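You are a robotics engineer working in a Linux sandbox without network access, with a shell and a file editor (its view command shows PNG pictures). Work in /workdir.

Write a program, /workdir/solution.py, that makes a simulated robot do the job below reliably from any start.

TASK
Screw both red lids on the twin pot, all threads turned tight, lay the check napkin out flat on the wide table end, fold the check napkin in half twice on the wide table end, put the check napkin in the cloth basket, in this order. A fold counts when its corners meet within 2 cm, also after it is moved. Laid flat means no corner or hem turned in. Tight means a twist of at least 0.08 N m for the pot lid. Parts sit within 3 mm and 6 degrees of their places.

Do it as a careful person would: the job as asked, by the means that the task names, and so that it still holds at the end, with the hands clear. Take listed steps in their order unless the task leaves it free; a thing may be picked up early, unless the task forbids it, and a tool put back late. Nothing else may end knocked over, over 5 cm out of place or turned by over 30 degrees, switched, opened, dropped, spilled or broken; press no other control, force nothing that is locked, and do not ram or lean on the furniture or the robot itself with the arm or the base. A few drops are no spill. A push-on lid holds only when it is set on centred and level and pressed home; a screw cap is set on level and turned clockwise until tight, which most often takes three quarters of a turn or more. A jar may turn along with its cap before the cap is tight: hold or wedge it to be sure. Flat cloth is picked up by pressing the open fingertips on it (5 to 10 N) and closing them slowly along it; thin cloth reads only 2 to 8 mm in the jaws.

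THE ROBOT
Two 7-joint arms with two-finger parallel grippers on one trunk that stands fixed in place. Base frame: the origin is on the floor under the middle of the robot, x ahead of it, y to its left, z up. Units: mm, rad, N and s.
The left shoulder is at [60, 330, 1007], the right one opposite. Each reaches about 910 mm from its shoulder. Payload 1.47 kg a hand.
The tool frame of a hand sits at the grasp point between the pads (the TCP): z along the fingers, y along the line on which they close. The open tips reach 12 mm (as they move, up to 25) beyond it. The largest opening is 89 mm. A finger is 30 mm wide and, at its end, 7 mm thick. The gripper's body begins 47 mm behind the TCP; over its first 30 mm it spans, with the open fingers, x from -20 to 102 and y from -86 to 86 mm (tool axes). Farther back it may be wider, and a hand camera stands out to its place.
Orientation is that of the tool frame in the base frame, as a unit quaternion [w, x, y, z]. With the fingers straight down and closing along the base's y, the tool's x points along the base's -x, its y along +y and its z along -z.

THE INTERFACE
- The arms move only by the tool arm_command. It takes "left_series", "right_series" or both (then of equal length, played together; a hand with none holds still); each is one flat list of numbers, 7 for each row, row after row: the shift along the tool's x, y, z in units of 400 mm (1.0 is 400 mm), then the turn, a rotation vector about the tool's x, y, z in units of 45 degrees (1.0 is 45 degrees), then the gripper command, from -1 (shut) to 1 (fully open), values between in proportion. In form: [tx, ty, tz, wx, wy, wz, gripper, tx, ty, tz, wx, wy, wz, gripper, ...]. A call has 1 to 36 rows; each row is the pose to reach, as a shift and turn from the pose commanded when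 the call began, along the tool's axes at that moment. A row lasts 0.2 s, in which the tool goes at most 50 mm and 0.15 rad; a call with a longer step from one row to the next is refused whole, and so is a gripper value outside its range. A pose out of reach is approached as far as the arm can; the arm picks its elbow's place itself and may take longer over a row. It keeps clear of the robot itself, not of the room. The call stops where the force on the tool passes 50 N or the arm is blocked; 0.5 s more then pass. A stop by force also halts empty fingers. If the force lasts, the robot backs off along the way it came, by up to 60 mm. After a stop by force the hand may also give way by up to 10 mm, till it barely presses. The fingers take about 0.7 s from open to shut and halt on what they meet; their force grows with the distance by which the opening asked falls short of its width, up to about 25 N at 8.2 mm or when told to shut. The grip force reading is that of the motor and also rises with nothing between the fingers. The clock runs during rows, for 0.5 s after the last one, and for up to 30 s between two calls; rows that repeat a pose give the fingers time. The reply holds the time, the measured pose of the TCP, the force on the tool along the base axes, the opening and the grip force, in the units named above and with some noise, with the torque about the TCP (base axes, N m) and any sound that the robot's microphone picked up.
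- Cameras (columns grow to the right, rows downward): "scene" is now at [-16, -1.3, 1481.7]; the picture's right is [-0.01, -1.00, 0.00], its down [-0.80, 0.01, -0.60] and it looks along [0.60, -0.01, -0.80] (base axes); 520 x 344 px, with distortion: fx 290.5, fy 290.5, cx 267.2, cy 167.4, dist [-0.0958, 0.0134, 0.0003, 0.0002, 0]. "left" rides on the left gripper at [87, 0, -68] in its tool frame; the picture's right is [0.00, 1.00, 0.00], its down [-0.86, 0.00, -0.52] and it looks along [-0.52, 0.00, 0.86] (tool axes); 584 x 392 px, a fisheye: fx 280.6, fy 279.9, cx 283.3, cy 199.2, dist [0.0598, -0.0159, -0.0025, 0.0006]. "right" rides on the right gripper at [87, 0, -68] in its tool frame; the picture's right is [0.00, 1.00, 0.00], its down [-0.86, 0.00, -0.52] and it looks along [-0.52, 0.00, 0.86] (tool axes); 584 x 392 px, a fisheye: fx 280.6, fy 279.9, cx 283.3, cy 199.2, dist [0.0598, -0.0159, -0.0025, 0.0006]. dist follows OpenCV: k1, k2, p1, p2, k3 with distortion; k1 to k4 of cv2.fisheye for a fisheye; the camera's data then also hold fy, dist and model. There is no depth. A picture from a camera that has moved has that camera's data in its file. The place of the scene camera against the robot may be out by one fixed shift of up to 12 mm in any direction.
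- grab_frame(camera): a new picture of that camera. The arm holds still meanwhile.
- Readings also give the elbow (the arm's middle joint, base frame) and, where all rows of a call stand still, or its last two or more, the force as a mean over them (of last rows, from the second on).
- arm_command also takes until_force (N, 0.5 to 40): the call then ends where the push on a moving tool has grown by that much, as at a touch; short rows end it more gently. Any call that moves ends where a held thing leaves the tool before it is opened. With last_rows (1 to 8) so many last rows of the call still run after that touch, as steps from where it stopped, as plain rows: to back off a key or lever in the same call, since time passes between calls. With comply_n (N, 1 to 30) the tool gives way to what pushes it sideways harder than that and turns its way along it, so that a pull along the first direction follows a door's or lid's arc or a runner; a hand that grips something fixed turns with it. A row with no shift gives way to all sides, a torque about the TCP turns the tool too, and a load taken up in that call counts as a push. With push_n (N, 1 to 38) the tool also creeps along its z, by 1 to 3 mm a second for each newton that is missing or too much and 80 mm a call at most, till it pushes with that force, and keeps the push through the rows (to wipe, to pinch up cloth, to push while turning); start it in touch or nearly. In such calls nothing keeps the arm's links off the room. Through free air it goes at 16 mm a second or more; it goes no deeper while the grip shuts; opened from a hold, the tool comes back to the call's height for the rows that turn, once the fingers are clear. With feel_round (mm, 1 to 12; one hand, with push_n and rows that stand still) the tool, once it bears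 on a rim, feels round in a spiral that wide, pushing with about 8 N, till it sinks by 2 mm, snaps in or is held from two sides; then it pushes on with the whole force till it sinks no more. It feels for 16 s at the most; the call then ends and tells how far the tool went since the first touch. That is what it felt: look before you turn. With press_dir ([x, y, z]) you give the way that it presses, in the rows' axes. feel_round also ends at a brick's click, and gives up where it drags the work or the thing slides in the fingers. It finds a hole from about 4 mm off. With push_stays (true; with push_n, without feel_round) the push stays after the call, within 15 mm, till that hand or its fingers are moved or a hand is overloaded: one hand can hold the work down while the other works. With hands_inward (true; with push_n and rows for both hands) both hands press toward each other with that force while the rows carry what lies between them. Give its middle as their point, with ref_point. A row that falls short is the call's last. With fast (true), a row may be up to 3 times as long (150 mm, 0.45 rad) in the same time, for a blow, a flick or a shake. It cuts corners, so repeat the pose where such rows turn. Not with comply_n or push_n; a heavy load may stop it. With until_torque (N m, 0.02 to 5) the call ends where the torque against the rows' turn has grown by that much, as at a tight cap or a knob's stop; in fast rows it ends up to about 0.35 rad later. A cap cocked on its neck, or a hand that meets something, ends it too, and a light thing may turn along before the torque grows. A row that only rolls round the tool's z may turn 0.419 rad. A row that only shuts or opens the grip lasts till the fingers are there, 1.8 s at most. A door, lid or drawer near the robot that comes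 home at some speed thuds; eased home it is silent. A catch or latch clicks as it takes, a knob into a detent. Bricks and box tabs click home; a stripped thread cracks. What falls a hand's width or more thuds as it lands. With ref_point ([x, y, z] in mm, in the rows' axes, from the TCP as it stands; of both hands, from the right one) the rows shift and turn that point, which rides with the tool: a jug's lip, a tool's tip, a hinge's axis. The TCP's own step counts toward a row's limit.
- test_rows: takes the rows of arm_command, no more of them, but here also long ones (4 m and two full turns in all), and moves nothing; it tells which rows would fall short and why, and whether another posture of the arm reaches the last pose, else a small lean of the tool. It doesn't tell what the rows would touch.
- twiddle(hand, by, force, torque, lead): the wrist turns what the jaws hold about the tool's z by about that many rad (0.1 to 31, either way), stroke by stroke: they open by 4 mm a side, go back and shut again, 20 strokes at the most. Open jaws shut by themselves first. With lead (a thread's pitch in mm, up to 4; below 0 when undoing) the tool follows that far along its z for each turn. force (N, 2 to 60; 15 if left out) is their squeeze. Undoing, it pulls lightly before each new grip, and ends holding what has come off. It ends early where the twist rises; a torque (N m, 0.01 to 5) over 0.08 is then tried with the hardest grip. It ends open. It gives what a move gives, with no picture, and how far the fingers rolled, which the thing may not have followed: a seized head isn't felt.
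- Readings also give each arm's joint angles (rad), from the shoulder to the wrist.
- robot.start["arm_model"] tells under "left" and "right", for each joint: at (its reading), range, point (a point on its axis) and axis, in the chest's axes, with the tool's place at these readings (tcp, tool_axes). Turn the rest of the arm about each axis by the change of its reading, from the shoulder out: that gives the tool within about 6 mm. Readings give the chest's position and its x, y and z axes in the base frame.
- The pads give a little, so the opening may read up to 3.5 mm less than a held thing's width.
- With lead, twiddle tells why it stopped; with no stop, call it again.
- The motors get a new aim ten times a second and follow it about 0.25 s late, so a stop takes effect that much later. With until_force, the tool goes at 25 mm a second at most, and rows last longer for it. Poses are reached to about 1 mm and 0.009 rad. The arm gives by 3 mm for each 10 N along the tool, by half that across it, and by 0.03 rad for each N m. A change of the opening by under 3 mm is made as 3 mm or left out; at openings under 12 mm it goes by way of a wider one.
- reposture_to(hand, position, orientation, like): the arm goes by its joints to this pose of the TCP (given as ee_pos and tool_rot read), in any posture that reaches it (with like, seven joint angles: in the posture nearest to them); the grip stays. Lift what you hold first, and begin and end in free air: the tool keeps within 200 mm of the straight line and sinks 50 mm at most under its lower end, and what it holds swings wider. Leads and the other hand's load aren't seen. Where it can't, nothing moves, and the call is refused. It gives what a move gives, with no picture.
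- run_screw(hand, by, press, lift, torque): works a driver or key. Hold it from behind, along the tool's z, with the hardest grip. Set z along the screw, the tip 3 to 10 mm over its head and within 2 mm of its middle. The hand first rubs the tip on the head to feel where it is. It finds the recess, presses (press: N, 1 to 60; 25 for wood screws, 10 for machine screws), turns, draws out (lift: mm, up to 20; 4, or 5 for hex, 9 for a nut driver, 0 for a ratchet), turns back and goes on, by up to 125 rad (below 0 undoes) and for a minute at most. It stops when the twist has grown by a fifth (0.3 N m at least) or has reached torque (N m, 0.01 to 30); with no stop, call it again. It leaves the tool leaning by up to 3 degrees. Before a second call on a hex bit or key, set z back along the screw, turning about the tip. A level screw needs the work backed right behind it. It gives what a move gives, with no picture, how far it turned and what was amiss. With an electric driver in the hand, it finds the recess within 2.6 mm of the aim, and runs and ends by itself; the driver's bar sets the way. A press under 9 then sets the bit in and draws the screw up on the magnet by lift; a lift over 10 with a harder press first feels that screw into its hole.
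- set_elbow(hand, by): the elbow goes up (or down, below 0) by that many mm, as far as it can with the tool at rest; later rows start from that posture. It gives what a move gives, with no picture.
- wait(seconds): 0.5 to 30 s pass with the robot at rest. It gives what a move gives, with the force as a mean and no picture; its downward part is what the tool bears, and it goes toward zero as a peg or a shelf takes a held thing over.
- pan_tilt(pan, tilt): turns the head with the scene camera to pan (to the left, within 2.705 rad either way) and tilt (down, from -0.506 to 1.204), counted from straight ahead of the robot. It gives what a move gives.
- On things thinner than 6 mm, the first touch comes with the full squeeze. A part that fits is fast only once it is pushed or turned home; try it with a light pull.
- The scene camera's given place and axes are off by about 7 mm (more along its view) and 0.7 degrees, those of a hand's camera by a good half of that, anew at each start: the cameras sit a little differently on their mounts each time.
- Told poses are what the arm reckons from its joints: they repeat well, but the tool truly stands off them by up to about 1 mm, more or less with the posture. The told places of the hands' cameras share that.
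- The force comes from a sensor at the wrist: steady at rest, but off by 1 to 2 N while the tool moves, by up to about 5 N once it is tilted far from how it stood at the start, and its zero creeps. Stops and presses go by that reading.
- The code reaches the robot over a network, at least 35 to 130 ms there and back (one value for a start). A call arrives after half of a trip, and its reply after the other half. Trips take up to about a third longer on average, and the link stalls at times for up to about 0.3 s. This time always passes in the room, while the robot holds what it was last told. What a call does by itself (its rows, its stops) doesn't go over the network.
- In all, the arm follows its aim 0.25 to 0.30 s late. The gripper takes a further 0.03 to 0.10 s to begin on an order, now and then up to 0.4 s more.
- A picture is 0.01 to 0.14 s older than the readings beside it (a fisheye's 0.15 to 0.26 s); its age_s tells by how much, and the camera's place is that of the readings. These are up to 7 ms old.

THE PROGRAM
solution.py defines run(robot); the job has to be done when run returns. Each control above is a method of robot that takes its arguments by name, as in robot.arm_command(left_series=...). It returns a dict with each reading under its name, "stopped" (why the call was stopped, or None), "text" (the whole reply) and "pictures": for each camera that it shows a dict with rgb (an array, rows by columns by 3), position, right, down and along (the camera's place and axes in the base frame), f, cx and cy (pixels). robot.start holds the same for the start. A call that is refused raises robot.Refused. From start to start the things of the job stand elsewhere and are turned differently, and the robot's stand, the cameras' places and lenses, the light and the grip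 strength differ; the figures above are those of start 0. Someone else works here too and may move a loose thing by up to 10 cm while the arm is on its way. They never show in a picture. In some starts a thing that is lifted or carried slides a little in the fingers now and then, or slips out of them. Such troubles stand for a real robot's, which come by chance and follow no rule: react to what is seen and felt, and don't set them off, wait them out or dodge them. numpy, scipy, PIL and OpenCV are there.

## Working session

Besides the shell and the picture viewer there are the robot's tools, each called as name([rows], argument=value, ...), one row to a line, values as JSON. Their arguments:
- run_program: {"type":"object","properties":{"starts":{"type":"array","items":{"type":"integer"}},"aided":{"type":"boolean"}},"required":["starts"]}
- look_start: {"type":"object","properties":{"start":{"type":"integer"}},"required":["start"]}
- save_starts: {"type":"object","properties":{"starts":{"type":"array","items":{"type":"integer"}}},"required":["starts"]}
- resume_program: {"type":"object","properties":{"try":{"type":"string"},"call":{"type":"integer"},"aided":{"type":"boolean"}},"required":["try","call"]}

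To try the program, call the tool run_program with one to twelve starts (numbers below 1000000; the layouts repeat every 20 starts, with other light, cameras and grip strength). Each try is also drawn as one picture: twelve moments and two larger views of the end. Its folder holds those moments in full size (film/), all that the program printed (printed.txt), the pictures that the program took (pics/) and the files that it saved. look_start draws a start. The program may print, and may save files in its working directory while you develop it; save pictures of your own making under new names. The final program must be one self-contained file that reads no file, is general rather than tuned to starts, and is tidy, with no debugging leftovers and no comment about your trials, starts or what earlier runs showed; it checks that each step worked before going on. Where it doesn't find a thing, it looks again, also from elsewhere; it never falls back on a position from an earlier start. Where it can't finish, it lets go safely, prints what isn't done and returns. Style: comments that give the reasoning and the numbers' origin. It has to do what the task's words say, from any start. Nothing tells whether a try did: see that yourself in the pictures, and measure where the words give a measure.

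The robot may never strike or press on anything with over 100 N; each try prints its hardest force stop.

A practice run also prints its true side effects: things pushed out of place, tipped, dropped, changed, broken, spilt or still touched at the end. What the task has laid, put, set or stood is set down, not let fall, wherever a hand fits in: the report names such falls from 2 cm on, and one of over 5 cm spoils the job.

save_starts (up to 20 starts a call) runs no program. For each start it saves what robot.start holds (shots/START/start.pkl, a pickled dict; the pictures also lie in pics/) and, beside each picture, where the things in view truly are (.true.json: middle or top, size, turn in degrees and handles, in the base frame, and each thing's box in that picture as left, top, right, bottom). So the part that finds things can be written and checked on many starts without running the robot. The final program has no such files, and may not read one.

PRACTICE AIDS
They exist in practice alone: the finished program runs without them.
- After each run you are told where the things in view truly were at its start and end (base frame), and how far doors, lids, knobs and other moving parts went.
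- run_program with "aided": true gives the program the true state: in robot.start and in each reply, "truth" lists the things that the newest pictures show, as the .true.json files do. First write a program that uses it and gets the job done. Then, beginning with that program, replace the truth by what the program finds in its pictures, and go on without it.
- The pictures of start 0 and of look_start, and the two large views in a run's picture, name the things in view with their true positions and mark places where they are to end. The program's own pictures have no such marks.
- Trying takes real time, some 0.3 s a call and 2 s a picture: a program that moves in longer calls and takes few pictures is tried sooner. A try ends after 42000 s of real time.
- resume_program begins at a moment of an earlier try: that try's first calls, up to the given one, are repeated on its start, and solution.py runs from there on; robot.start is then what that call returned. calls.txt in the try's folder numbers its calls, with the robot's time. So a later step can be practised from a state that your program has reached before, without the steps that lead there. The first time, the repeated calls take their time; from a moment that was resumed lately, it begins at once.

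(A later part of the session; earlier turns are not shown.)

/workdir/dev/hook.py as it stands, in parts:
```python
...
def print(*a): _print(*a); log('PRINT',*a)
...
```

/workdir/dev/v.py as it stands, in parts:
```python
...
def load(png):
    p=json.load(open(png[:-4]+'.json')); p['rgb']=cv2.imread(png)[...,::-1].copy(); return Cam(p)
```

```bash
cd /workdir; cat src/70_fold.py src/80_basket.py; cat dev/hook.py dev/k2.py dev/c1.py dev/rb.sh dev/build.sh dev/lg2.sh
```

```text
# ---------------------------------------------------------------- folding

# A pinch raises a crest. Pinched at both ends of its middle line and lifted, the napkin hangs
# doubled with its corners level, and drawn out along the table it lies folded.

DRAG = 60.0          # a lay is this much longer than what hangs
WIDE_PINCH = 72.0    # a lower layer lags some 8 mm behind the upper one, so a low crest would miss it


def in_step(poses):
    """The poses, all leant ahead as far as the farthest needs, so that the hands keep their distance."""
    for extra in range(0, 60, 2):
        leant = {hand: replace(pose, lean=np.add(pose.lean, extra * AHEAD)) for hand, pose in poses.items()}
        if all(within_reach(hand, pose) for hand, pose in leant.items()):
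            return leant
    raise Setback("out of the arms' reach")


def carry(body, grips, stations, **how):
    """Take the hands from their grips through stations of (level shift, height, further lean)."""
    legs = [in_step({hand: Pose(above(pose.tip[:2] + shift, height), pose.yaw, np.add(pose.lean, lean))
                     for hand, pose in grips.items()}) for shift, height, lean in stations]
    body.move({hand: [leg[hand] for leg in legs] for hand in grips}, **how)
    check_held(body, *grips)


def leave_crest(body, hands, onward):
    """Let go of the crest and rise; leaving onward tips it over to its own side."""
    body.grip(hands, 16)
    body.move({hand: [leaning(hand, body.pose(hand).shifted([*onward, rise]), AHEAD) for rise in (np.hypot(*onward), 80)]
               for hand in hands}, step=15)


def lay_doubled(body, grips, depth, start, direction, lean):
    """Lift the crest till the halves hang, that deep, shift it by start and lay it out that way."""
    carry(body, grips, [(0, depth + 24, 0), (start, depth + 20, 0)], step=25, rest=2)
    # Hems that land steeply buckle and tuck under, so they graze the table at 1 in 2 and bend back.
    # In the end they slide, which draws all layers taut.
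    carry(body, grips, [(start + share * (depth + DRAG) * direction, height, -share ** 2 * lean * direction)
                        for share, height in ((0.22, depth - 10), (0.43, depth - 42), (0.85, depth / 5), (1, 6 + lean / 5))],
          step=16)
    leave_crest(body, grips, (10 + grips["left"].opening / 2) * direction)


def fold_lengthwise(body, layout, napkin):
    """Fold the flat napkin into a strip that lies along the table's front edge."""
    near_left, near_right, far_right, far_left = napkin.corners()
    ends = {"left": (near_left + far_left) / 2, "right": (near_right + far_right) / 2}
    along = unit(ends["left"] - ends["right"])
    grips = {hand: pinch_pose(layout, hand, end - 22 * SIDE[hand] * along, across(along))
             for hand, end in ends.items()}
    pinch(body, grips)
    depth = (SHORT - PINCH) / 2
    start = (layout.front + NEAR_HEM + PINCH / 2 + depth + DRAG - napkin.middle[0]) * AHEAD
    lay_doubled(body, grips, depth, start, across(along), 15)


def fold_crosswise(body, layout, napkin):
    """Fold the strip in half. The hands stand one behind the other, their cameras turned outward."""
    near_left, near_right, far_right, far_left = napkin.corners()
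    along, hems = unit(far_left + near_left - far_right - near_right), (far_left + far_right) / 2
    far = pinch_pose(layout, "left", hems + 17 * across(along), along, WIDE_PINCH, yaw=180)
    # The near hand leans out of the far one's way, and so touches with its fingers' near corners.
    lean = np.subtract(far.lean, 10 * across(along))
    near = Pose(above(hems + (SHORT / 2 - 20) * across(along), 15 * np.sin(np.radians(np.hypot(*lean)))),
                far.yaw + 180, lean, WIDE_PINCH)
    grips = {"left": far, "right": near}
    body.move({hand: [leaning(hand, pose.shifted([0, 150 * SIDE[hand], 130]))] for hand, pose in grips.items()})
    pinch(body, grips, force=5)
    # The sweep stays within the gap and near the robot's middle, where both arms reach.
    middle = layout.spot(0)[1]
    start = np.clip(-130, middle - 175, middle - 50)
    lay_doubled(body, grips, (LONG - WIDE_PINCH) / 2, (start - hems[1]) * LEFTWARD, along, 0)
    part_hands(body, *SIDE)


# ---------------------------------------------------------------- the basket

WALL_AND_FINGER = 27.0    # from the outside of the basket's rim to the middle of shut fingers at its wall


def find_basket(body, layout):
    """The basket's middle and its long axis, pointing left, from its rim seen from above."""
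    guess = layout.basket.mean(0)
    plan = Plan(body.look_at("left", above(guess, BASKET_HEIGHT), 330, lean=15), guess, (190, 250), TABLE_Z + BASKET_HEIGHT)
    tan = basket_cells(plan) & (plan.xy[..., 0] > layout.front - 10)
    tan = best_patch(plan.opened(ndimage.binary_fill_holes(tan), 40))
    if plan.area(tan) < 0.8 * BASKET_SIZE.prod():
        raise Setback("the basket is not in full view")
    box = cv2.boxPoints(cv2.minAreaRect(plan.xy[tan].astype(np.float32))).astype(float)
    axis = unit(max(box[1] - box[0], box[2] - box[1], key=np.linalg.norm))
    return box.mean(0), axis * np.sign(axis[1])


def make_room(body, layout):
    """Draw the basket aside by its far wall if the gap is too narrow for the spread napkin."""
    by = min(LONG + 45 - layout.gap, 40)    # the basket may be 50 mm out of place
    if by > 10:
        middle, axis = find_basket(body, layout)
        wall = middle + (BASKET_SIZE[0] / 2 - WALL_AND_FINGER) * axis
        inside = Pose(above(wall - 15 * axis, 18), jaw_yaw(axis, 180))
        body.go("left", inside.shifted([0, 0, 60]), inside, step=25)
        pulled = replace(inside, tip=above(wall + by * LEFTWARD, 18))
        body.go("left", pulled, step=6)
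        body.go("left", pulled.shifted([0, -10, 0]), pulled.shifted([0, -10, 70]), step=25)


def put_in_basket(body, layout, napkin):
    """Take the folded napkin by the middle of its crest and draw it over the rim into the basket.

    Kept low, the layers lie on each other all the way; hanging free, they would slip apart."""
    middle, axis = find_basket(body, layout)
    near_left, near_right, far_right, far_left = napkin.corners()
    onward = unit(near_left + far_left - near_right - far_right)
    grip = pinch_pose(layout, "left", (near_left + far_left) / 2 - 14 * onward, onward, 44, yaw=180)
    pinch(body, {"left": grip}, force=3)
    wall = middle - 126 * axis - grip.tip[:2]
    held = {"left": replace(grip, yaw=jaw_yaw(axis, 180), lean=(0.0, 0.0))}
    carry(body, held, [(wall + travel * axis, height, 0)
                       for travel, height in ((-35, 62), (90, 62), (180, 35), (222, 13))], step=16)
    leave_crest(body, ["left"], 8 * axis)

# ======== DEV HOOK (not part of the final program)
import pickle, time as _time
np.set_printoptions(suppress=True, linewidth=220, precision=1)
_LOG=[]; _N=[0]; _T0=_time.time()
def log(*a):
    if not _LOG: _LOG.append(open('log.txt','w'))
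    _print(*a,file=_LOG[0],flush=True)
_print=print
def print(*a): _print(*a); log('PRINT',*a)
def truth(b,name): return [t for t in b.readings.get('truth') or [] if t['name']==name]
def tline(b):
    if not b.readings.get('truth'): return ''
    if getattr(b,'stage','lids')=='lids':
        return ' | '+' '.join(f"{t['name'][-3:]}{[int(v) for v in t['centre']]}{t['yaw']:.0f}/{t['tilt']}".replace(' ','') for t in b.readings['truth'] if 'pot' in t['name'] and 'tray' not in t['name'])
    t=truth(b,'check napkin')
    return f" | {np.array(t[0]['own_corners']).astype(int).tolist()} top{t[0]['top_z']:.0f} o{t[0]['lies_open']}".replace(', ',',') if t else ''
_send=Body.send
def send(b,series,options):
    r=_send(b,series,options); _N[0]+=1; s=f"#{_N[0]} t={b.readings['clock']:.1f} "
    for h in series:
        p=b.pose(h); g=series[h][-1]
        s+=f"{h[0].upper()}{np.round(p.tip-[0,0,720]).astype(int).tolist()} y{p.yaw:.0f} l{np.round(p.lean).astype(int).tolist()} e{distance(p.tip,g.tip):.1f} op{b.opening(h)} F{b.force(h).tolist()} tz{b.twist(h)} j={np.round(b.readings[h+'_joint angles'],1).tolist()} ".replace(', ',',')
    snd=[l for l in b.readings['text'].split('\n') if 'sound' in l or 'heard' in l or 'short' in l]
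    log(s,options or '',('ASKED' if 'asked' in r else r[:200]) if r else '',snd or '',tline(b).strip()); return r
Body.send=send
_pic=Body.picture
def picture(b,camera):
    r=b.robot.grab_frame(camera=camera); _N[0]+=1
    if 'truth' in r: b.readings['truth']=r['truth']
    p=r['pictures'][camera]
    pickle.dump({'pic':p,'readings':{k:v for k,v in b.readings.items() if k not in('pictures','arm_model')},'mount':b.mount,'camera':camera},open(f'v{_N[0]:03d}_{camera}.pkl','wb'))
    log(f'#{_N[0]} pic',camera); return p
Body.picture=picture
_init=Body.__init__
def init(b,robot):
    _init(b,robot)
    if not hasattr(robot,'_w'):
        robot._w=1; f=robot.reposture_to
        def g(**k):
            _N[0]+=1; h=k['hand']
            try: r=f(**k)
            except robot.Refused as e: log(f'#{_N[0]} reposture REFUSED',e); raise
            log(f'#{_N[0]} t={r["clock"]:.1f} reposture',h,b.readings[h+'_joint angles'],r[h+'_joint angles'],r['stopped'] or ''); return r
        robot.reposture_to=g
    for h in SIDE:
        if b.readings[h+'_finger_force']>8: b.asked[h]=0 if b.opening(h)<20 else 45
Body.__init__=init

def start(robot):
    b=Body(robot); b.stage='nap'; L=Layout()
    if robot.start['clock']<0.1:
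        b.park('left','right'); robot.pan_tilt(pan=0,tilt=0.92); _N[0]+=1
        L.survey(View(b.picture('scene')),(620,0),(380,850))
        for p in truth(b,'twin pot'): L.pot=[np.array(p['centre'][:2])+s*41*heading(p['yaw']) for s in (1,-1)]
    else:
        key=robot.start['clock']; STATE=min(STATES,key=lambda s:distance(s['key'],key)); b.n=STATE['n']; log('STATE',b.n)
        L.front,L.tray,L.basket,*pot=map(np.array,STATE['L']); L.pot=list(pot[0]) if pot else []
        b.mount={h:np.array(m) for h,m in STATE['mount'].items()}; b.mount_fit={h:1 for h in SIDE}
    return b,L
def keep(b,L): pickle.dump({'L':(L.front,L.tray.round(1).tolist(),L.basket.round(1).tolist(),np.round(L.pot,1).tolist()),'mount':{h:m.tolist() for h,m in b.mount.items()}},open('state.pkl','wb'))
def report(n):
    s,g=n.misfit((0,0)); log('SEEN',n.corners().round().astype(int).tolist(),'sides',s.round().astype(int).tolist(),'gaps',g.round().astype(int).tolist(),'area',round(n.area/LONG/SHORT,3))
_ov=overview
def overview(b,L):
    n=_ov(b,L); keep(b,L); log('gap',round(L.gap),L.spot(0).round()); report(n); return n
def _named(f):
    def g(*a,**k):
        log('>>',f.__name__); return f(*a,**k)
    return g
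for _k in 'swap_to_flap catch_lowest take_long_hem take_near_hem lay_back draw_out put_down fold_lengthwise fold_crosswise put_in_basket make_room square_up'.split(): globals()[_k]=_named(globals()[_k])
def spreadof(b):
    t=truth(b,'check napkin')
    if t:
        c=np.array(t[0]['own_corners']); return np.linalg.norm(c[:,None]-c,axis=2).round(1)[np.triu_indices(4,1)].tolist()
_le=lid_edge
def lid_edge(v,p):
    r=_le(v,p); log('edge',round(r,1)); return r
_hi=home_in
def home_in(*a):
    r=_hi(*a); log('home',np.round(r,1)); return r
_hang=hang
def hang(b,*a):
    r=_hang(b,*a); t=truth(b,'check napkin'); s=''
    if t:
        c=np.array(t[0]['own_corners'])
        for h in SIDE:
            d=np.linalg.norm(c-b.pose(h).tip,axis=1); s+=f' {h[0]}:c{d.argmin()}@{d.min():.0f}'
    log('HANG',round(r),s); return r
_pn=Napkin.pinch_near
def _pn2(n,L,hand,goal,*a,**k):
    r=_pn(n,L,hand,goal,*a,**k); log('GOAL',hand,np.round(goal).astype(int).tolist(),'->',np.round(r.tip[:2]).astype(int).tolist(),round(r.yaw)); return r
Napkin.pinch_near=_pn2
_lc=lowest_corner
def lowest_corner(*a):
    r=_lc(*a); log('LOWEST',None if r[0] is None else np.round(r[0]).astype(int).tolist(),np.round(r[1])); return r
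_uh=upper_half
def upper_half(f,o):
    r=_uh(f,o); log('UPPER',r,round(np.log(f.stripes(o,heading(-62))/f.stripes(o,heading(62))),1)); return r
_ho=hangs_open
def hangs_open(b):
    r=_ho(b); log('OPEN',r); return r
def side_look(b,L,c,h=330,yaw=90):
    v=b.look_at('right',above(c,0),h,yaw=yaw,lean=12,alone=True); n=Napkin(v,c,(220,280)); report(n); return n
def run(robot):
    b,L=start(robot)
    def snap(tag): log('SNAP',tag,b.opening('left')); b.picture('right')
    try:
        n=overview(b,L)
        for k in range(2):
            print('skew',round(skew(n)),spreadof(b))
            if abs(skew(n))>8: square_up(b,L,n); n=overview(b,L)
        print('skew',round(skew(n)),spreadof(b))
        n.corners=lambda c=n.corners()-[5,0]:c
        fold_lengthwise(b,L,n); n=overview(b,L); print('fold1',spreadof(b))
        n.corners=lambda c=n.corners()-[5,0]:c
        fold_crosswise(b,L,n); n=side_look(b,L,L.spot(100,20),260,180); print('fold2',spreadof(b))
        c=n.corners(); crest=(c[0]+c[3])/2; on=unit(c[0]+c[3]-c[1]-c[2])
        view=Pose(above((c[0,0]-65,crest[1]-20),58),360,(60,0),OPEN)
        b.go('right',Pose(above((470,-60),180),300,(20,0),OPEN),view,rest=2)
        g=pinch_pose(L,'left',crest-11*on,on,34,yaw=180).shifted([0,0,6])
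        touch_down(b,{'left':g}); snap(0)
        b.go('left',b.pose('left'),replace(b.pose('left'),opening=0),rows=4,push_n=2); snap(1); print('grip',spreadof(b))
        b.go('left',b.pose('left').shifted([0,20,40]),rows=4); snap(2); print('lift',spreadof(b))
    except Setback as e: print('SETBACK',e)
    print(b.readings['clock'],round(_time.time()-_T0))
def run(robot):
    b,L=start(robot)
    try:
        overview(b,L); make_room(b,L)
        n=spread(b,L); print('flat',b.readings['clock'],truth(b,'check napkin')[0]['lies_open'])
        fold_lengthwise(b,L,n); n=overview(b,L); print('fold1',spreadof(b))
        fold_crosswise(b,L,n); n=overview(b,L); print('fold2',spreadof(b)); b.park('right')
        put_in_basket(b,L,n); b.look_at('left',above(L.basket.mean(0),0),300,lean=15); print('basket',spreadof(b))
    except Setback as e: print('SETBACK',e)
    print(b.readings['clock'],round(_time.time()-_T0))
#!/bin/bash
# rb.sh 'RUN:CALL RUN:CALL' dev/x.py : build for resumes of those runs (state picked by the clock)
cd /workdir; python3 - "$1" > /tmp/state.py <<'P'
import pickle,glob,sys,numpy as np
S=[]
for a in sys.argv[1].split():
    r,c=a.split(':'); r='runs/'+r; s=pickle.load(open(r+'/state.pkl','rb'))
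    t=[float(l.split()[1]) for l in open(r+'/calls.txt') if l.split()[0]==c][0]
    S.append({'n':int(r.split('start')[1]),'key':t,'L':(float(s['L'][0]),*[np.round(x,1).tolist() for x in s['L'][1:]]),'mount':{h:np.array(m).tolist() for h,m in s['mount'].items()}})
print('STATES='+repr(S))
print([(s['n'],s['key']) for s in S],file=sys.stderr)
P
shift; dev/build.sh dev/hook.py /tmp/state.py "$@"
#!/bin/bash
cd /workdir; cat src/*.py "$@" > solution.py; python3 -m py_compile solution.py && rm -rf __pycache__
#!/bin/bash
# lg2.sh RUN [from [to]]: very compact log
sed -n "${2:-1},${3:-\$}p" /workdir/runs/$1/log.txt | grep -v " pic \|reposture" | sed 's/ tz[-0-9.]*//g; s/ F\[[^]]*\]//g; s/ j=\[[^]]*\]//g; s/ l\[0,0\]//g; s/ e[0-5]\.[0-9]//g; s/ t=[0-9.]*//; s/{[^}]*}//; s/ top[0-9]*//; s/  */ /g' | awk '{ i=index($0,"|"); if(i){ t=substr($0,i); if(t==last) $0=substr($0,1,i-1); last=t }; print }' | cut -c1-200
```

```bash
cd /workdir; cat src/40_lidvision.py src/45_lids.py; cat dev/snap.py dev/sv2.py dev/after.py
```

```text
# ---------------------------------------------------------------- seeing the pot and the lids

LID_YAW = 270.0        # the jaws close along the tray, and the camera is on the left
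LID_OPENING = 72.0
LID_GRIP = 1.5         # the fingertips end this far above the lid's lower edge


def lid_red(rgb):
    """High on a lid's top; lower on the dark red table, the lid's ribbed side and all else."""
    return rgb[..., 0] - 0.7 * rgb[..., 1]


def ring_layers(plan, layer, radius, sectors=24):
    """For every cell as a centre, the layer's values at that radius in each direction."""
    layer = cv2.GaussianBlur(layer.astype(np.float32), (0, 0), 0.8 / plan.cell)
    return np.array([cv2.warpAffine(layer, np.float32([[1, 0, -step[1]], [0, 1, -step[0]]]), layer.shape[::-1])
                     for step in heading(np.arange(sectors) * 360 / sectors) * radius / plan.cell])


def peaks(plan, score, least, apart):
    """Places of the score's maxima that reach least, best first."""
    score, found = score.copy(), []
    while score.max() >= least:
        found.append(plan.xy[np.unravel_index(score.argmax(), score.shape)])
        score[np.linalg.norm(plan.xy - found[-1], axis=-1) < apart] = -np.inf
    return found


def fit_circle(view, centre, z, radius, response):
    """Centre and radius of a level circle near the given one.

    response turns the colours along each spoke (0.2 mm apart) into a peak on the circle."""
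    spokes = heading(np.arange(0, 360, 4))
    centre = np.array(centre[:2], float)
    for window in (3.0, 1.6):
        radii = radius + np.arange(-25, 26) * 0.2
        places = centre + radii[:, None] * spokes[:, None]
        rgb, seen = view.sample(np.dstack([places, np.full(places.shape[:2], z)]))
        strength = np.where(np.abs(radii - radius) <= window, response(rgb), -np.inf)
        good = seen.all(1) & (strength.max(1) > 0.25 * np.median(strength.max(1)))
        if good.mean() < 0.4:
            raise Setback("a round outline is hidden")
        hits = places[np.arange(len(spokes)), strength.argmax(1)][good]
        fit = least_squares(lambda c: np.linalg.norm(hits - c[:2], axis=1) - c[2], [*centre, radius],
                            loss="cauchy", f_scale=0.25).x
        centre, radius = fit[:2], fit[2]
    return centre, radius


def find_lids(view, centre, half, z, doubt=np.inf):
    """Middles of the lids' tops that lie about on the level z; within doubt of it, z is trusted."""
    plan = Plan(view, centre, half, z)
    red = lid_red(plan.rgb)
    # A lid is an evenly red disc whose colour falls off in nearly every direction.
    inner = ring_layers(plan, red, LID_RADIUS - 4)
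    outer = ring_layers(plan, np.where(plan.seen, red, 0), LID_RADIUS + 4)
    score = np.percentile(inner - outer, 20, axis=0)
    score[(np.percentile(inner, 15, axis=0) < 50) | (plan.redness < 0.35)] = 0
    lids = []
    for guess in peaks(plan, score, 14, 1.8 * LID_RADIUS):
        middle, radius = fit_circle(view, guess, z, LID_RADIUS,
                                    lambda rgb: -ndimage.gaussian_filter1d(lid_red(rgb), 3, axis=1, order=1))
        # A top off the level z looks too large or small; scaling it back finds its true level.
        level = view.place[2] + (z - view.place[2]) * (LID_RADIUS - 0.2) / radius
        if abs(level - z) < 18:
            level = z if abs(level - z) < doubt else level
            lids.append(np.array([*view.onto([*middle, z], level), level]))
    return lids


def find_necks(view, centre, half):
    """Middles of the pots' open necks."""
    plan = Plan(view, centre, half, RIM_Z)
    # The rim is a thin lavender ring, lighter than the wall on either side, round a filling.
    blue = plan.rgb[..., 2]
    lavender = (plan.blueness > 0.15) & (np.abs(plan.redness) < 0.3)
    ridge = blue - cv2.GaussianBlur(blue, (0, 0), 2.5)
    score = np.clip(ring_layers(plan, ridge, RIM_RADIUS, 36), -10, 10).mean(0)
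    score[(ring_layers(plan, lavender, RIM_RADIUS - 0.5).mean(0) < 0.6) | (plan.redness > 0.55)
          | (ring_layers(plan, lavender, 8, 8).mean(0) > 0.6)] = 0
    return [fit_circle(view, guess, RIM_Z, RIM_RADIUS,
                       lambda rgb: -ndimage.gaussian_filter1d(rgb[..., 2], 4, axis=1, order=2))[0]
            for guess in peaks(plan, score, 3, 2 * RIM_RADIUS)]


def lid_edge(view, pose):
    """How far toward the camera the held lid's lower edge lies from its place in a centred grip."""
    toward, shifts = -heading(pose.yaw), np.arange(-12, 12.1, 0.2)
    places = pose.tip[:2] + LID_RADIUS * heading(bearing(toward) + np.arange(-30, 31, 3))[:, None] + shifts[:, None] * toward
    rgb = view.sample(np.dstack([places, np.full(places.shape[:2], pose.tip[2] - LID_GRIP)]))[0] + 4
    # The edge is seen against the tray or the pot, neither of which is red.
    redness = np.clip(np.log(rgb[..., 0] / rgb[..., 1]), 0.3, 1.1).mean(0)
    return float(shifts[ndimage.gaussian_filter1d(redness, 3, order=1).argmin()])


class Tray:
    """The tray with the pot and the loose lids, as one view shows them."""

    def __init__(self, view, centre, layout):
        self.plan = Plan(view, centre, 240, TABLE_Z + TRAY_FLOOR, 2.0)
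        self.green = tray_cells(self.plan, np.abs(self.plan.xy[..., 0] - layout.spot(TABLE_DEPTH / 2)[0]) < TABLE_DEPTH / 2)
        if self.plan.area(self.green) < 70 * 70:
            raise Setback("the tray is not in view")
        self.outline = footprint(self.plan, self.green, TRAY_HEIGHT)
        self.middle = self.plan.xy[self.plan.inside(self.outline)].mean(0)
        # Each neck is open, or it has a lid whose top is some 4 mm above the rim.
        sites = [(place, False) for place in find_necks(view, self.middle, 190)]
        sites += [(lid[:2], True) for lid in find_lids(view, self.middle, 190, RIM_Z + 5)]
        pairs = [pair for pair in combinations(sites, 2) if abs(distance(pair[0][0], pair[1][0]) - NECK_SPACING) < 9]
        if not pairs:
            raise Setback("the pot is not in view")
        self.open = [place for place, capped in pairs[0] if not capped]
        self.capped = [place for place, capped in pairs[0] if capped]
        self.lids = [lid[:2] for lid in find_lids(view, self.middle, 240, TABLE_Z + TRAY_FLOOR + LID_HEIGHT)]

    def floor(self, place):
        return TRAY_FLOOR if depth_in(self.outline, place) > 0 else 0.0

    def grip_yaw(self, lid):
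        """The yaw that keeps the open fingers clear of the tray's wall, the other lid and the pot."""
        others = [(place, LID_RADIUS) for place in self.lids if distance(place, lid) > LID_RADIUS]
        others += [(place, 50.0) for place in self.open + self.capped]    # the knuckles pass the pot's walls

        def room(yaw):
            points = [lid + side * (LID_OPENING / 2 + 4) * heading(yaw + 90) + width * heading(yaw)
                      for side in (1, -1) for width in (-15, 0, 15)]
            gaps = [distance(point, place) - radius for point in points for place, radius in others]
            return min(10, *gaps, *(abs(depth_in(self.outline, point) - 2) - 2 for point in points)) - abs(yaw - LID_YAW) / 100

        return float(max(range(180, 331, 5), key=room))

    def free_place(self, lid):
        """The roomiest place on the tray once that lid is lifted."""
        free = self.green | (np.linalg.norm(self.plan.xy - lid, axis=-1) < LID_RADIUS + 12) & self.plan.inside(self.outline)
        room = ndimage.distance_transform_edt(self.plan.closed(free, 10))
        return self.plan.xy[np.unravel_index(room.argmax(), room.shape)]


# ---------------------------------------------------------------- screwing the lids on

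LID_HAND = "right"
HOVER = RIM_Z + 17     # fingertips and a held lid pass over the pot and a lid on it
SEATED = RIM_Z - 7     # a lid's lower edge where its thread takes; a turn then draws it 3.3 mm down
PUSH = 9               # N; the pot's friction on the tray then holds some 0.4 N m
TIGHT = 0.17           # N m, over twice what is asked; a running thread takes 0.03


def look_aside(body, place, pose, offset):
    """A view of that place, hovering so far aside that neither fingers nor a held lid hide it.

    Lids and necks are seen at the same yaw and slant, so the camera's errors cancel between them."""
    body.go(LID_HAND, replace(pose, tip=np.array([*place + offset * heading(pose.yaw), HOVER])), step=30, rest=2)
    return body.look(LID_HAND)


def home_in(body, place, pose, offset, find):
    """The exact place of what find sees nearest to that place, following it if it has been moved."""
    for _ in range(3):
        found = find(look_aside(body, place, pose, offset), place)
        if not found:
            break
        nearest = min(found, key=lambda thing: distance(thing[:2], place))
        if distance(nearest[:2], place) < 6:
            return nearest
        place = nearest[:2]
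    raise Setback("a lid or a neck is not where it was seen")


def grip_lid(body, place, yaw, bottom, doubt):
    """Take hold of the lid near that place whose lower edge is about on the level bottom."""
    pose = Pose(np.zeros(3), yaw, opening=LID_OPENING)
    *lid, top = home_in(body, place, pose, 35, lambda view, near: find_lids(view, near, 70, bottom + LID_HEIGHT, doubt))
    body.go(LID_HAND, replace(pose, tip=np.array([*lid, HOVER])), rest=1)
    if body.go(LID_HAND, replace(pose, tip=np.array([*lid, top - LID_HEIGHT + LID_GRIP])), step=5, until_force=8):
        raise Setback("a finger landed on something")
    body.grip([LID_HAND], 0)
    if abs(body.opening(LID_HAND) - 2 * LID_RADIUS) > 4:
        raise Setback("the lid is not in the fingers")


def leave_lid(body):
    body.grip([LID_HAND], max(LID_OPENING - 4, body.opening(LID_HAND)), rest=1)
    pose = body.pose(LID_HAND)
    body.go(LID_HAND, replace(pose, tip=np.array([*pose.tip[:2], max(HOVER, pose.tip[2])])), step=25)


def set_back(body, place):
    """Set the held lid down on the tray, where it comes to lie level again."""
    pose = body.pose(LID_HAND)
    body.go(LID_HAND, *(replace(pose, tip=np.array([*spot, HOVER])) for spot in (pose.tip[:2], place)), step=20)
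    body.go(LID_HAND, replace(pose, tip=above(place, TRAY_FLOOR - 1)), step=5, until_force=4)


def turn(body, by, pace=10, **how):
    """Turn the lid clockwise, pace degrees a row, while pressing it down."""
    pose = body.pose(LID_HAND)
    return body.go(LID_HAND, replace(pose, yaw=pose.yaw - by), rows=int(np.ceil(abs(by) / pace)), **{"push_n": PUSH, **how})


def seated(body):
    return body.pose(LID_HAND).tip[2] - LID_GRIP < SEATED + 2.5


def start_thread(body):
    """With the lid touching the neck, see that it drops over the rim and runs freely."""
    if not seated(body):
        turn(body, -30, push_n=5)
    if not seated(body):
        body.go(LID_HAND, body.pose(LID_HAND), rows=4, push_n=8, feel_round=6)
    yaw = body.pose(LID_HAND).yaw
    if not seated(body) or turn(body, 90, until_torque=0.1):
        turn(body, body.pose(LID_HAND).yaw - yaw - 20, push_n=3)
        raise Setback("the lid doesn't take the thread")


def fetch_lid(body, tray, lid, neck):
    """Bring a loose lid onto an open neck and start its thread; failing that, set it back on the tray."""
    grip_lid(body, lid, tray.grip_yaw(lid), TABLE_Z + tray.floor(lid), doubt=6)
    pose = body.pose(LID_HAND)
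    pose = Pose(pose.tip, pose.yaw)
    try:
        body.go(LID_HAND, replace(pose, tip=np.array([*pose.tip[:2], HOVER])), step=20)
        neck = home_in(body, neck, pose, 52, lambda view, near: find_necks(view, near, 150))
        if abs(lid_edge(look_aside(body, neck, pose, 0), body.pose(LID_HAND))) > 2.5:
            raise Setback("the lid has slid in the fingers")
        body.go(LID_HAND, replace(pose, tip=np.array([*neck, SEATED - 3])), step=3, until_force=4)
        start_thread(body)
    except Setback:
        if abs(body.opening(LID_HAND) - 2 * LID_RADIUS) < 8:
            set_back(body, tray.free_place(lid))
        raise


def wrist_room(body):
    """How many degrees the wrist can still turn clockwise, of the 335 it has."""
    pose = body.pose(LID_HAND)
    return pose.yaw - arm_bearing(LID_HAND, pose.tip) - 10


def regrip(body):
    """Take the lid anew with the wrist wound back."""
    held = body.pose(LID_HAND)
    # The push has bent the arm; it is eased first, or the open fingers would sink.
    body.go(LID_HAND, held.shifted([0, 0, 4]), replace(held.shifted([0, 0, 6]), opening=LID_OPENING - 4), rest=2)
    body.go(LID_HAND, Pose(held.tip, held.yaw, opening=LID_OPENING - 4))
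    body.go(LID_HAND, replace(body.pose(LID_HAND), yaw=held.yaw + 240))
    body.grip([LID_HAND], 0)


def tighten(body):
    """Turn the held lid till the wrist feels it tight; the thread has about one turn."""
    for _ in range(5):
        if wrist_room(body) < 90:
            regrip(body)
        if turn(body, wrist_room(body) - 48, until_torque=0.05):
            # The seat takes 0.005 N m more for each degree, and then comes a hard stop.
            for _ in range(16):
                turn(body, 3, 1.5)
                if body.twist(LID_HAND) >= TIGHT:
                    if not seated(body):
                        raise Setback("the lid is cocked")
                    return
    raise Setback("the lid doesn't get tight")


def see_tray(body, layout, attempt):
    """The tray from above; from another side and from higher up on later attempts."""
    centre = layout.tray.mean(0)
    yaw, height = ((LID_YAW, 280), (180, 330), (100, 300))[attempt % 3]
    return Tray(body.look_at(LID_HAND, above(centre, 30), height, yaw, lean=8), centre, layout)


def screw_lids(body, layout):
    """Go on till both necks show a lid that has been felt tight."""
    tight, setbacks = [], 0
    while setbacks < 8:
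        try:
            tray = see_tray(body, layout, setbacks)
            layout.tray, layout.pot = tray.outline, tray.open + tray.capped
            loose = [lid for lid in tray.capped if all(distance(lid, done) > 15 for done in tight)]
            if loose:
                grip_lid(body, loose[0], LID_YAW, SEATED, doubt=0)
            elif not tray.open:
                return
            elif tray.lids:
                # Each lid goes on the neck on its own side of the tray.
                fetch_lid(body, tray, *(min(places, key=lambda place: place[1]) for places in (tray.lids, tray.open)))
            else:
                raise Setback("a lid is not in view")
            tighten(body)
            tight.append(body.pose(LID_HAND).tip[:2])
        except Setback as setback:
            print("lids:", setback)
            setbacks += 1
        leave_lid(body)
    raise Setback("too many setbacks")
import sys,re
exec(open('/workdir/dev/t.py').read())
# snap.py RUN cols hand w h scale: crops round that hand's fingertips
r='runs/'+sys.argv[1]; L=open(r+'/log.txt').read().split('\n'); ims=[]; w,h,sc=int(sys.argv[4]),int(sys.argv[5]),float(sys.argv[6])
for i,l in enumerate(L):
    if l.startswith('SNAP'):
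        m=re.match(r'#(\d+) pic (\w+)',L[i+1]); v=view_of(f'{r}/v{int(m[1]):03d}_{m[2]}.pkl')
        u=v.project(above(v.b.pose(sys.argv[3]).tip,14)).astype(int)
        im=np.pad(v.rgb,((200,200),(200,200),(0,0)))[u[1]+200-h:u[1]+200+h,u[0]+200-w:u[0]+200+w,::-1]
        if v.axes[1][2]>0: im=im[::-1,::-1]
        im=cv2.resize((255*(im/255.)**0.7).astype(np.uint8),None,fx=sc,fy=sc,interpolation=cv2.INTER_CUBIC); cv2.putText(im,l[5:],(3,12),0,0.45,(255,255,0)); ims.append(im)
grid(ims,int(sys.argv[2]))
import sys
exec(open('/workdir/dev/t.py').read())
# sv2.py cols scale halfx halfy files: plan views of the napkin with true corners
ims=[]
for f in sys.argv[5:]:
    v=view_of(f); t=tr(v,'check napkin'); sc=float(sys.argv[2])
    c=np.array(t[0]['own_corners']) if t else []; p=Plan(v,t[0]['centre'] if t else v.place,(float(sys.argv[3]),float(sys.argv[4])),723,1/sc); im=np.ascontiguousarray(show(p,None,c,1))
    for k,q in enumerate(c): cv2.putText(im,str(k),tuple((np.array(im.shape[1::-1])-p.index(q[:2])[::-1]+3).astype(int).tolist()),0,0.45,(255,255,0))
    cv2.putText(im,f[14:21],(3,12),0,0.4,(255,255,0)); ims.append(im)
grid(ims,int(sys.argv[1]))
import sys,re
# after.py RUNGLOB STEP : the first picture after each '>> STEP' line (or 'flat': the last one before the first fold)
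import glob
for r in sorted(glob.glob('/workdir/runs/'+sys.argv[1])):
    L=open(r+'/log.txt').read().split('\n')
    for step in sys.argv[2:]:
        on=False; last=None
        for l in L:
            m=re.match(r'#(\d+) pic (\w+)',l)
            if m:
                last=f'runs/{r.split("/")[-1]}/v{int(m[1]):03d}_{m[2]}.pkl'
                if on: print(last); on=False
            if l.startswith('>> '+step): on=True
            if step=='flat' and l.startswith('>> fold_len'): print(last)
```

```bash
cd /workdir; cat dev/p2.py; ls runs | tail -12; for r in 043_start23; do cat runs/$r/printed.txt; dev/lg2.sh $r | head -50; done; nproc; free -g | head -2
```

```text
def run(robot):
    b,L=start(robot)
    def ops(): return [b.opening(h) for h in SIDE]
    def both(f,hands=SIDE,**k): b.move({h:f(h,b.pose(h)) for h in hands},**k)
    def cs(): return np.array(truth(b,'check napkin')[0]['own_corners'])
    try:
        for k,(op,f,n,ph,rows) in enumerate([(72,5,7,0,5),(72,5,5,0.5,5),(88,5,8,0,5),(88,5,6,0.5,5),(72,8,7,0.5,5),(72,5,9,0,1),(60,5,5,0,5),(60,5,8,0.5,5),(72,3,6,0,5)]):
            c=cs(); ends={'left':c[3],'right':c[2]}; al=unit((c[3]-c[2])[:2])
            P={h:pinch_pose(L,h,ends[h][:2]-SIDE[h]*(n+ph)*13.75*al+19*across(al),al,op,yaw=180) for h in SIDE}
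            if op>80: P={h:p.shifted([0,0,-9]) for h,p in P.items()}
            b.move({h:[p.shifted([0,0,35]),p.shifted([0,0,6])] for h,p in P.items()},rows=2)
            both(lambda h,p:[p],rows=4,push_n=f,push_stays=True)
            both(lambda h,p:[replace(p,opening=0)],rows=rows,push_n=f); R=[ops()]; d=(cs()-c)[:,1]
            both(lambda h,p:[p.shifted([0,0,6])],rows=2); R.append(ops())
            for way in ('chew','roll','shift'):
                bad=[h for h in SIDE if b.opening(h)>7]
                if not bad: break
                if way=='chew': both(lambda h,p:[replace(p,opening=17),replace(p,opening=0)],bad,rows=2)
                if way=='roll': both(lambda h,p:[replace(p,opening=17),replace(p,opening=17,lean=(0,22)),replace(p,opening=0,lean=(0,22)),replace(p,opening=0)],bad,rows=2)
                if way=='shift': both(lambda h,p:[replace(p,opening=17),replace(p.shifted([0,0,14]),opening=17),replace(p.shifted([0,0,14]),opening=0)],bad,rows=2)
                R.append((way,ops()))
            print('T',(op,f,n,ph,rows),d.round().tolist(),R)
            b.move({h:[replace(p.shifted([0,0,14*(op>80)+3]),opening=0)] for h,p in P.items()},rows=2)
            both(lambda h,p:[p,replace(p,opening=min(op+4,80))],rows=4,push_n=5)
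            both(lambda h,p:[p.shifted([0,0,35])],rows=2)
    except Setback as e: print('SETBACK',e)
    print(b.readings['clock'],round(_time.time()-_T0))
038_start23
038_start31
038_start33
038_start36
038_start41
038_start42
038_start45
039_start33
040_start23
041_start23
042_start23
043_start23
T (72, 5, 7, 0, 5) [-31.0, 35.0, 34.0, -36.0] [[10.8, 10.8], [10.8, 10.8], ('chew', [10.8, 10.8]), ('roll', [10.8, 10.8]), ('shift', [0.4, 10.4])]
T (72, 5, 5, 0.5, 5) [-35.0, 30.0, 41.0, -39.0] [[6.5, 8.3], [6.1, 6.8]]
T (88, 5, 8, 0, 5) [-58.0, 49.0, 55.0, -68.0] [[3.6, 5.0], [3.6, 4.3]]
T (88, 5, 6, 0.5, 5) [-56.0, 55.0, 64.0, -60.0] [[3.6, 6.1], [3.6, 4.7]]
SETBACK stopped in row 3 (left hand): the arm was blocked (hand on the other arm); the commanded pose is now the measured one
234.3 831
STATE 23
#1 L[626,155,4] y178 op70.9 R[622,-66,6] y179 op73.1 | [[647,254,721],[638,-162,721],[637,-162,722],[648,250,721]] o0.51
#2 L[626,155,-4] y178 e8.7 op70.9 R[623,-65,-3] y179 e8.7 op73.1 | [[648,254,721],[638,-162,721],[637,-162,722],[648,250,721]] o0.51
#3 L[627,151,2] y178 e7.6 op10.8 R[624,-63,2] y179 op10.8 | [[655,223,721],[643,-127,722],[643,-128,730],[654,214,721]] o0.45
#4 L[626,154,4] y179 op10.8 R[622,-65,3] y179 op10.8 | [[656,226,721],[647,-127,721],[646,-129,727],[655,216,721]] o0.46
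#5 L[626,154,4] y178 op10.8 R[622,-65,3] y179 op10.8 | [[658,227,721],[653,-125,721],[650,-127,726],[657,215,721]] o0.46
#6 L[626,154,3] y178 op10.8 R[622,-66,3] y179 op10.8 | [[659,227,721],[654,-125,721],[651,-127,727],[658,213,721]] o0.47
#7 L[626,155,18] y179 op0.4 R[622,-66,17] y179 op10.4 | [[659,227,721],[655,-132,721],[652,-127,724],[660,214,721]] o0.47
PRINT T (72, 5, 7, 0, 5) [-31.0, 35.0, 34.0, -36.0] [[10.8, 10.8], [10.8, 10.8], ('chew', [10.8, 10.8]), ('roll', [10.8, 10.8]), ('shift', [0.4, 10.4])]
#8 L[626,154,4] y178 op0.0 R[621,-65,3] y178 op10.1 | [[663,219,721],[657,-126,721],[655,-123,726],[660,208,721]] o0.47
#9 L[626,155,-3] y178 e7.1 op76.0 R[621,-65,-6] y178 e9.6 op75.6 | [[658,241,721],[648,-153,721],[642,-159,723],[657,231,721]] o0.5
#10 L[626,154,33] y178 op76.0 R[621,-65,28] y178 op75.6 | [[658,241,721],[648,-153,721],[640,-158,723],[657,231,721]] o0.5
#11 L[635,157,5] y178 op72.0 R[625,-82,6] y178 op71.6 
#12 L[635,157,-4] y178 e8.7 op72.0 R[625,-82,-3] y178 e9.7 op71.6 | [[658,241,721],[648,-153,721],[642,-157,724],[657,231,721]] o0.5
#13 L[636,154,2] y178 e6.6 op6.5 R[626,-79,3] y178 e7.2 op8.3 | [[667,206,721],[653,-123,721],[657,-117,725],[662,192,721]] o0.45
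#14 L[634,154,4] y178 op6.1 R[625,-79,6] y178 op6.8 | [[666,207,721],[653,-123,721],[657,-116,724],[661,194,721]] o0.45
PRINT T (72, 5, 5, 0.5, 5) [-35.0, 30.0, 41.0, -39.0] [[6.5, 8.3], [6.1, 6.8]]
#15 L[634,154,4] y177 op6.8 R[625,-79,5] y177 op7.2 | [[666,207,721],[653,-123,721],[657,-118,724],[662,194,721]] o0.45
#16 L[635,159,-5] y178 e10.0 op76.3 R[624,-85,-6] y177 e11.7 op76.3 | [[660,239,721],[654,-130,721],[652,-139,721],[658,232,722]] o0.48
#17 L[634,159,30] y178 op76.3 R[625,-85,30] y177 op76.3 | [[660,239,721],[655,-130,721],[652,-139,721],[658,232,722]] o0.48
#18 L[640,132,-4] y180 e10.5 op86.0 R[637,-37,-5] y179 l[0,1] e8.7 op86.4 | [[660,239,721],[655,-130,721],[651,-139,721],[658,232,722]] o0.48
#19 L[641,133,-10] y180 e6.1 op86.8 R[638,-38,-10] y179 l[0,1] op87.5 
#20 L[639,115,2] y179 l[0,-1] e21.8 op3.6 R[635,-22,3] y179 l[0,1] e21.1 op5.0 | [[671,181,721],[655,-81,721],[648,-84,733],[667,164,722]] o0.38
#21 L[637,115,4] y179 op3.6 R[633,-22,5] y179 op4.3 | [[671,179,721],[653,-80,721],[648,-83,731],[666,162,722]] o0.38
PRINT T (88, 5, 8, 0, 5) [-58.0, 49.0, 55.0, -68.0] [[3.6, 5.0], [3.6, 4.3]]
#22 L[636,116,8] y179 l[0,-1] e6.0 op3.6 R[634,-22,9] y180 l[0,1] e6.6 op4.7 | [[672,179,721],[654,-80,721],[649,-83,729],[666,162,722]] o0.38
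#23 L[638,131,-6] y180 e20.7 op79.9 R[637,-37,-6] y179 l[-1,0] e21.4 op79.2 | [[672,219,722],[665,-75,721],[654,-106,721],[666,208,729]] o0.43
#24 L[638,131,29] y179 op79.9 R[637,-37,29] y179 op79.2 | [[672,218,721],[665,-75,721],[647,-110,721],[670,211,722]] o0.43
#25 L[648,136,-4] y177 l[0,-1] e13.4 op85.0 R[637,-31,-5] y175 l[0,1] e11.6 op85.0 | [[672,218,721],[665,-75,721],[648,-110,721],[670,211,722]] o0.43
#26 L[649,137,-9] y177 l[0,-1] op86.0 R[638,-31,-10] y175 l[0,1] op86.0 | [[673,219,721],[665,-75,721],[649,-110,721],[671,215,722]] o0.43
#27 L[645,115,2] y176 e25.1 op3.6 R[633,-9,2] y176 l[0,1] e25.1 op6.1 | [[672,162,721],[663,-20,721],[652,-46,721],[667,151,722]] o0.36
#28 L[643,114,4] y176 op3.6 R[632,-10,4] y176 op4.7 | [[673,157,721],[662,-19,721],[655,-42,721],[665,145,722]] o0.36
PRINT T (88, 5, 6, 0.5, 5) [-56.0, 55.0, 64.0, -60.0] [[3.6, 6.1], [3.6, 4.7]]
#29 L[643,115,9] y176 l[0,-1] e8.6 op3.6 R[632,-11,9] y176 l[0,1] e8.5 op5.8 | [[674,158,721],[661,-18,721],[657,-41,721],[665,144,722]] o0.36
#30 L[648,136,-6] y176 e26.8 op79.6 R[637,-31,-7] y176 e26.3 op79.9 | [[682,171,721],[665,-39,721],[657,-99,721],[673,199,721]] o0.41
#31 L[647,136,28] y176 op79.2 R[636,-32,27] y176 op79.6 | [[682,171,721],[665,-39,721],[653,-98,721],[673,195,721]] o0.41
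#32 L[656,127,31] y179 l[0,-3] e43.0 op72.0 R[649,-25,29] y175 l[0,4] e39.7 op71.3 stopped in row 3 (left hand): the arm was blocked (hand on the other arm); the commanded pose is now the measured one
PRINT SETBACK stopped in row 3 (left hand): the arm was blocked (hand on the other arm); the commanded pose is now the measured one
PRINT 234.3 831
2
               total        used        free      shared  buff/cache   available
Mem:               3           0           3           0           0           3
```

```bash
cd /workdir; cat runs/042_start23/printed.txt; sed -n '1,200p' runs/042_start23/log.txt | sed 's/ j=\[[^]]*\]//g; s/ tz[-0-9.]*//g' | grep -v reposture | sed -n '22,50p' | cut -c1-330; python3 - <<'P'
import pickle,glob
f=sorted(glob.glob('/workdir/runs/042_start23/v*right.pkl'))[2]
d=pickle.load(open(f,'rb'))
for t in d['readings']['truth']: print(t)
P
```

```text
skew 18 [400.1, 497.1, 267.4, 272.7, 471.1, 404.0]
skew -3 [410.2, 497.5, 276.1, 274.4, 493.7, 414.1]
skew -3 [410.2, 497.5, 276.1, 274.4, 493.7, 414.1]
fold1 [416.1, 416.1, 4.1, 1.4, 412.1, 412.1]
fold2 [6.3, 61.3, 44.5, 62.4, 47.1, 21.9]
grip [1.4, 63.3, 44.6, 62.4, 43.7, 21.8]
lift [2.4, 66.6, 45.2, 64.6, 43.1, 23.4]
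216.8 671
#12 t=145.9 L[525,235,10] y269 l[15,0] e0.9 op2.2 F[0.7,0.1,0.0] R[515,-137,9] y268 l[15,0] e0.3 op2.2 F[0.4,0.1,-0.1]     | [[648,254,721],[638,-162,721],[637,-163,723],[648,250,721]] top742 o0.5
#13 t=146.9 L[525,235,10] y269 l[14,0] e0.4 op15.8 F[0.3,-0.1,-0.2] R[515,-136,9] y269 l[15,0] e0.5 op15.8 F[0.2,0.2,-0.1]     | [[647,254,721],[638,-162,721],[637,-162,723],[648,250,721]] top737 o0.51
#14 t=148.9 L[498,236,89] y269 l[15,0] e0.6 op15.8 F[0.2,0.5,0.3] R[488,-135,89] y268 l[15,0] e0.8 op15.8 F[-0.1,-0.1,-0.5]     | [[647,254,721],[638,-162,721],[637,-162,722],[648,250,721]] top728 o0.51
#15 t=153.0 R[548,37,303] y180 l[20,0] e0.5 op88.9 F[0.0,0.3,-0.4] L[350,440,240] y180 l[0,0] e0.5 op88.9 F[0.0,-0.1,0.1]     | [[647,254,721],[638,-162,721],[637,-162,722],[648,250,721]] top728 o0.51
#16 pic right
gap 472 [484.  36.]
SEEN [[518, 255], [506, -158], [645, -164], [657, 258]] sides [413, 139, 421, 140] gaps [1, 5, 5, 8] area 0.521
PRINT fold1 [416.1, 416.1, 4.1, 1.4, 412.1, 412.1]
>> fold_crosswise
#17 t=159.5 L[629,197,129] y178 l[0,0] e1.4 op70.9 F[0.2,-0.2,0.1] R[531,-100,133] y358 l[10,0] e1.5 op73.4 F[0.0,-0.1,-0.4]     | [[647,254,721],[638,-162,721],[637,-162,722],[648,250,721]] top728 o0.51
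#18 t=162.4 L[629,48,6] y178 l[0,0] e0.7 op70.9 F[-0.2,-0.1,0.3] R[530,49,7] y359 l[10,0] e1.4 op73.4 F[0.0,0.3,0.4]     | [[647,254,721],[638,-162,721],[637,-162,722],[648,250,721]] top728 o0.51
#19 t=170.9 L[630,47,2] y179 l[0,0] e4.1 op10.1 F[0.5,0.1,5.0] R[533,51,4] y359 l[10,0] e5.0 op6.1 F[0.4,0.4,5.2]  {'push_n': 5}   | [[648,221,721],[635,-132,721],[634,-132,723],[648,217,721]] top749 o0.43
#20 t=172.6 L[628,48,5] y179 l[0,0] e5.3 op10.1 F[0.0,0.1,0.3] R[531,50,7] y359 l[10,0] e4.8 op3.2 F[-0.2,0.0,-0.7]     | [[645,220,721],[635,-132,721],[634,-132,723],[645,217,721]] top753 o0.43
#21 t=176.8 L[629,-130,189] y178 l[16,0] e0.9 op9.4 F[-1.3,0.1,0.6] R[530,-126,189] y358 l[26,-1] e0.7 op3.2 F[1.3,-0.1,-0.5]     | [[617,-108,725],[621,-113,729],[632,-112,735],[648,-111,744]] top940 o0.06
#22 t=181.4 L[635,100,7] y178 l[0,0] e1.4 op9.7 F[0.3,-0.4,0.5] R[537,103,7] y358 l[10,0] e1.9 op3.2 F[0.1,0.0,-0.4]     | [[610,-86,721],[612,-92,721],[633,-83,721],[643,-54,729]] top755 o0.24
#23 t=187.0 L[635,100,6] y178 l[0,0] e0.8 op15.5 F[0.1,-0.1,0.4] R[537,103,7] y358 l[10,0] e0.3 op16.6 F[0.0,0.2,-0.4]     | [[610,-87,721],[612,-92,721],[633,-84,721],[644,-56,728]] top753 o0.25
#24 t=189.3 L[636,146,86] y178 l[0,0] e0.5 op15.5 F[0.2,0.0,0.3] R[538,149,88] y358 l[10,0] e1.2 op16.6 F[0.2,0.1,0.0]     | [[610,-86,721],[612,-92,721],[665,-59,721],[644,-58,727]] top745 o0.29
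#25 t=190.8 L[637,276,137] y178 l[0,0] e1.0 op15.5 F[0.3,-0.1,0.1] R[539,19,138] y358 l[10,0] e1.1 op16.6 F[0.0,0.3,-0.2]     | [[610,-86,721],[612,-92,721],[665,-59,721],[644,-58,727]] top745 o0.29
#26 t=196.9 R[551,56,150] y180 l[12,0] e0.6 op88.9 F[-0.1,0.2,-0.3] L[350,440,239] y180 l[0,0] e0.9 op88.9 F[0.3,-0.4,0.5]     | [[610,-86,721],[612,-92,721],[665,-59,721],[644,-58,727]] top745 o0.29
#27 pic right
SEEN [[517, 112], [503, -85], [666, -70], [660, 165]] sides [198, 164, 236, 153] gaps [1, 9, 11, 20] area 0.306
PRINT fold2 [6.3, 61.3, 44.5, 62.4, 47.1, 21.9]
#28 t=204.1 R[452,119,58] y360 l[60,0] e0.6 op88.9 F[0.9,0.4,-0.2]     | [[610,-86,721],[612,-92,721],[665,-59,721],[644,-58,727]] top745 o0.29
#29 t=207.6 L[587,128,11] y179 l[0,0] e1.8 op34.6 F[-0.3,0.0,0.1]     | [[610,-86,721],[612,-92,721],[665,-59,721],[644,-58,727]] top745 o0.29
SNAP 0 34.6
#30 pic right
#31 t=215.3 L[587,127,3] y179 l[0,0] e8.2 op10.1 F[0.4,-0.4,1.3]  {'push_n': 2}   | [[610,-86,721],[611,-86,722],[664,-52,721],[644,-58,728]] top744 o0.28
SNAP 1 10.1
#32 pic right
{'name': 'twin pot', 'centre': [687.0, -292.0, 759.0], 'size': [148.0, 72.0, 70.0], 'yaw': -94.0, 'tilt': 0, 'foot_top_z': [724.0, 794.0]}
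{'name': 'pot lid', 'centre': [586.0, -240.0, 731.0], 'size': [58.0, 58.0, 14.0], 'yaw': -94.0, 'tilt': 0, 'foot_top_z': [724.0, 738.0]}
{'name': 'pot lid', 'centre': [579.0, -330.0, 731.0], 'size': [58.0, 58.0, 14.0], 'yaw': -94.0, 'tilt': 0, 'foot_top_z': [724.0, 738.0]}
{'name': 'check napkin', 'centre': [579.0, 45.0, 721.0], 'corners': [[511.0, 253.0, 721.0], [501.0, -161.0, 721.0], [638.0, -162.0, 721.0], [647.0, 254.0, 721.0]], 'top_z': 728.0, 'own_corners': [[647.0, 254.0, 721.0], [638.0, -162.0, 721.0], [637.0, -162.0, 722.0], [648.0, 250.0, 721.0]], 'lies_open': 0.51}
{'name': 'wide table end', 'top': [665.0, 0.0, 720.0], 'size': [1380.0, 360.0], 'yaw': 90.0}
{'name': 'cloth basket', 'top': [609.0, 397.0, 724.0], 'size': [252.0, 192.0], 'yaw': -94.0}
{'name': 'cloth basket', 'centre': [609.0, 397.0, 737.0], 'size': [260.0, 200.0, 35.0], 'yaw': -94.0, 'tilt': 0, 'foot_top_z': [720.0, 755.0]}
```

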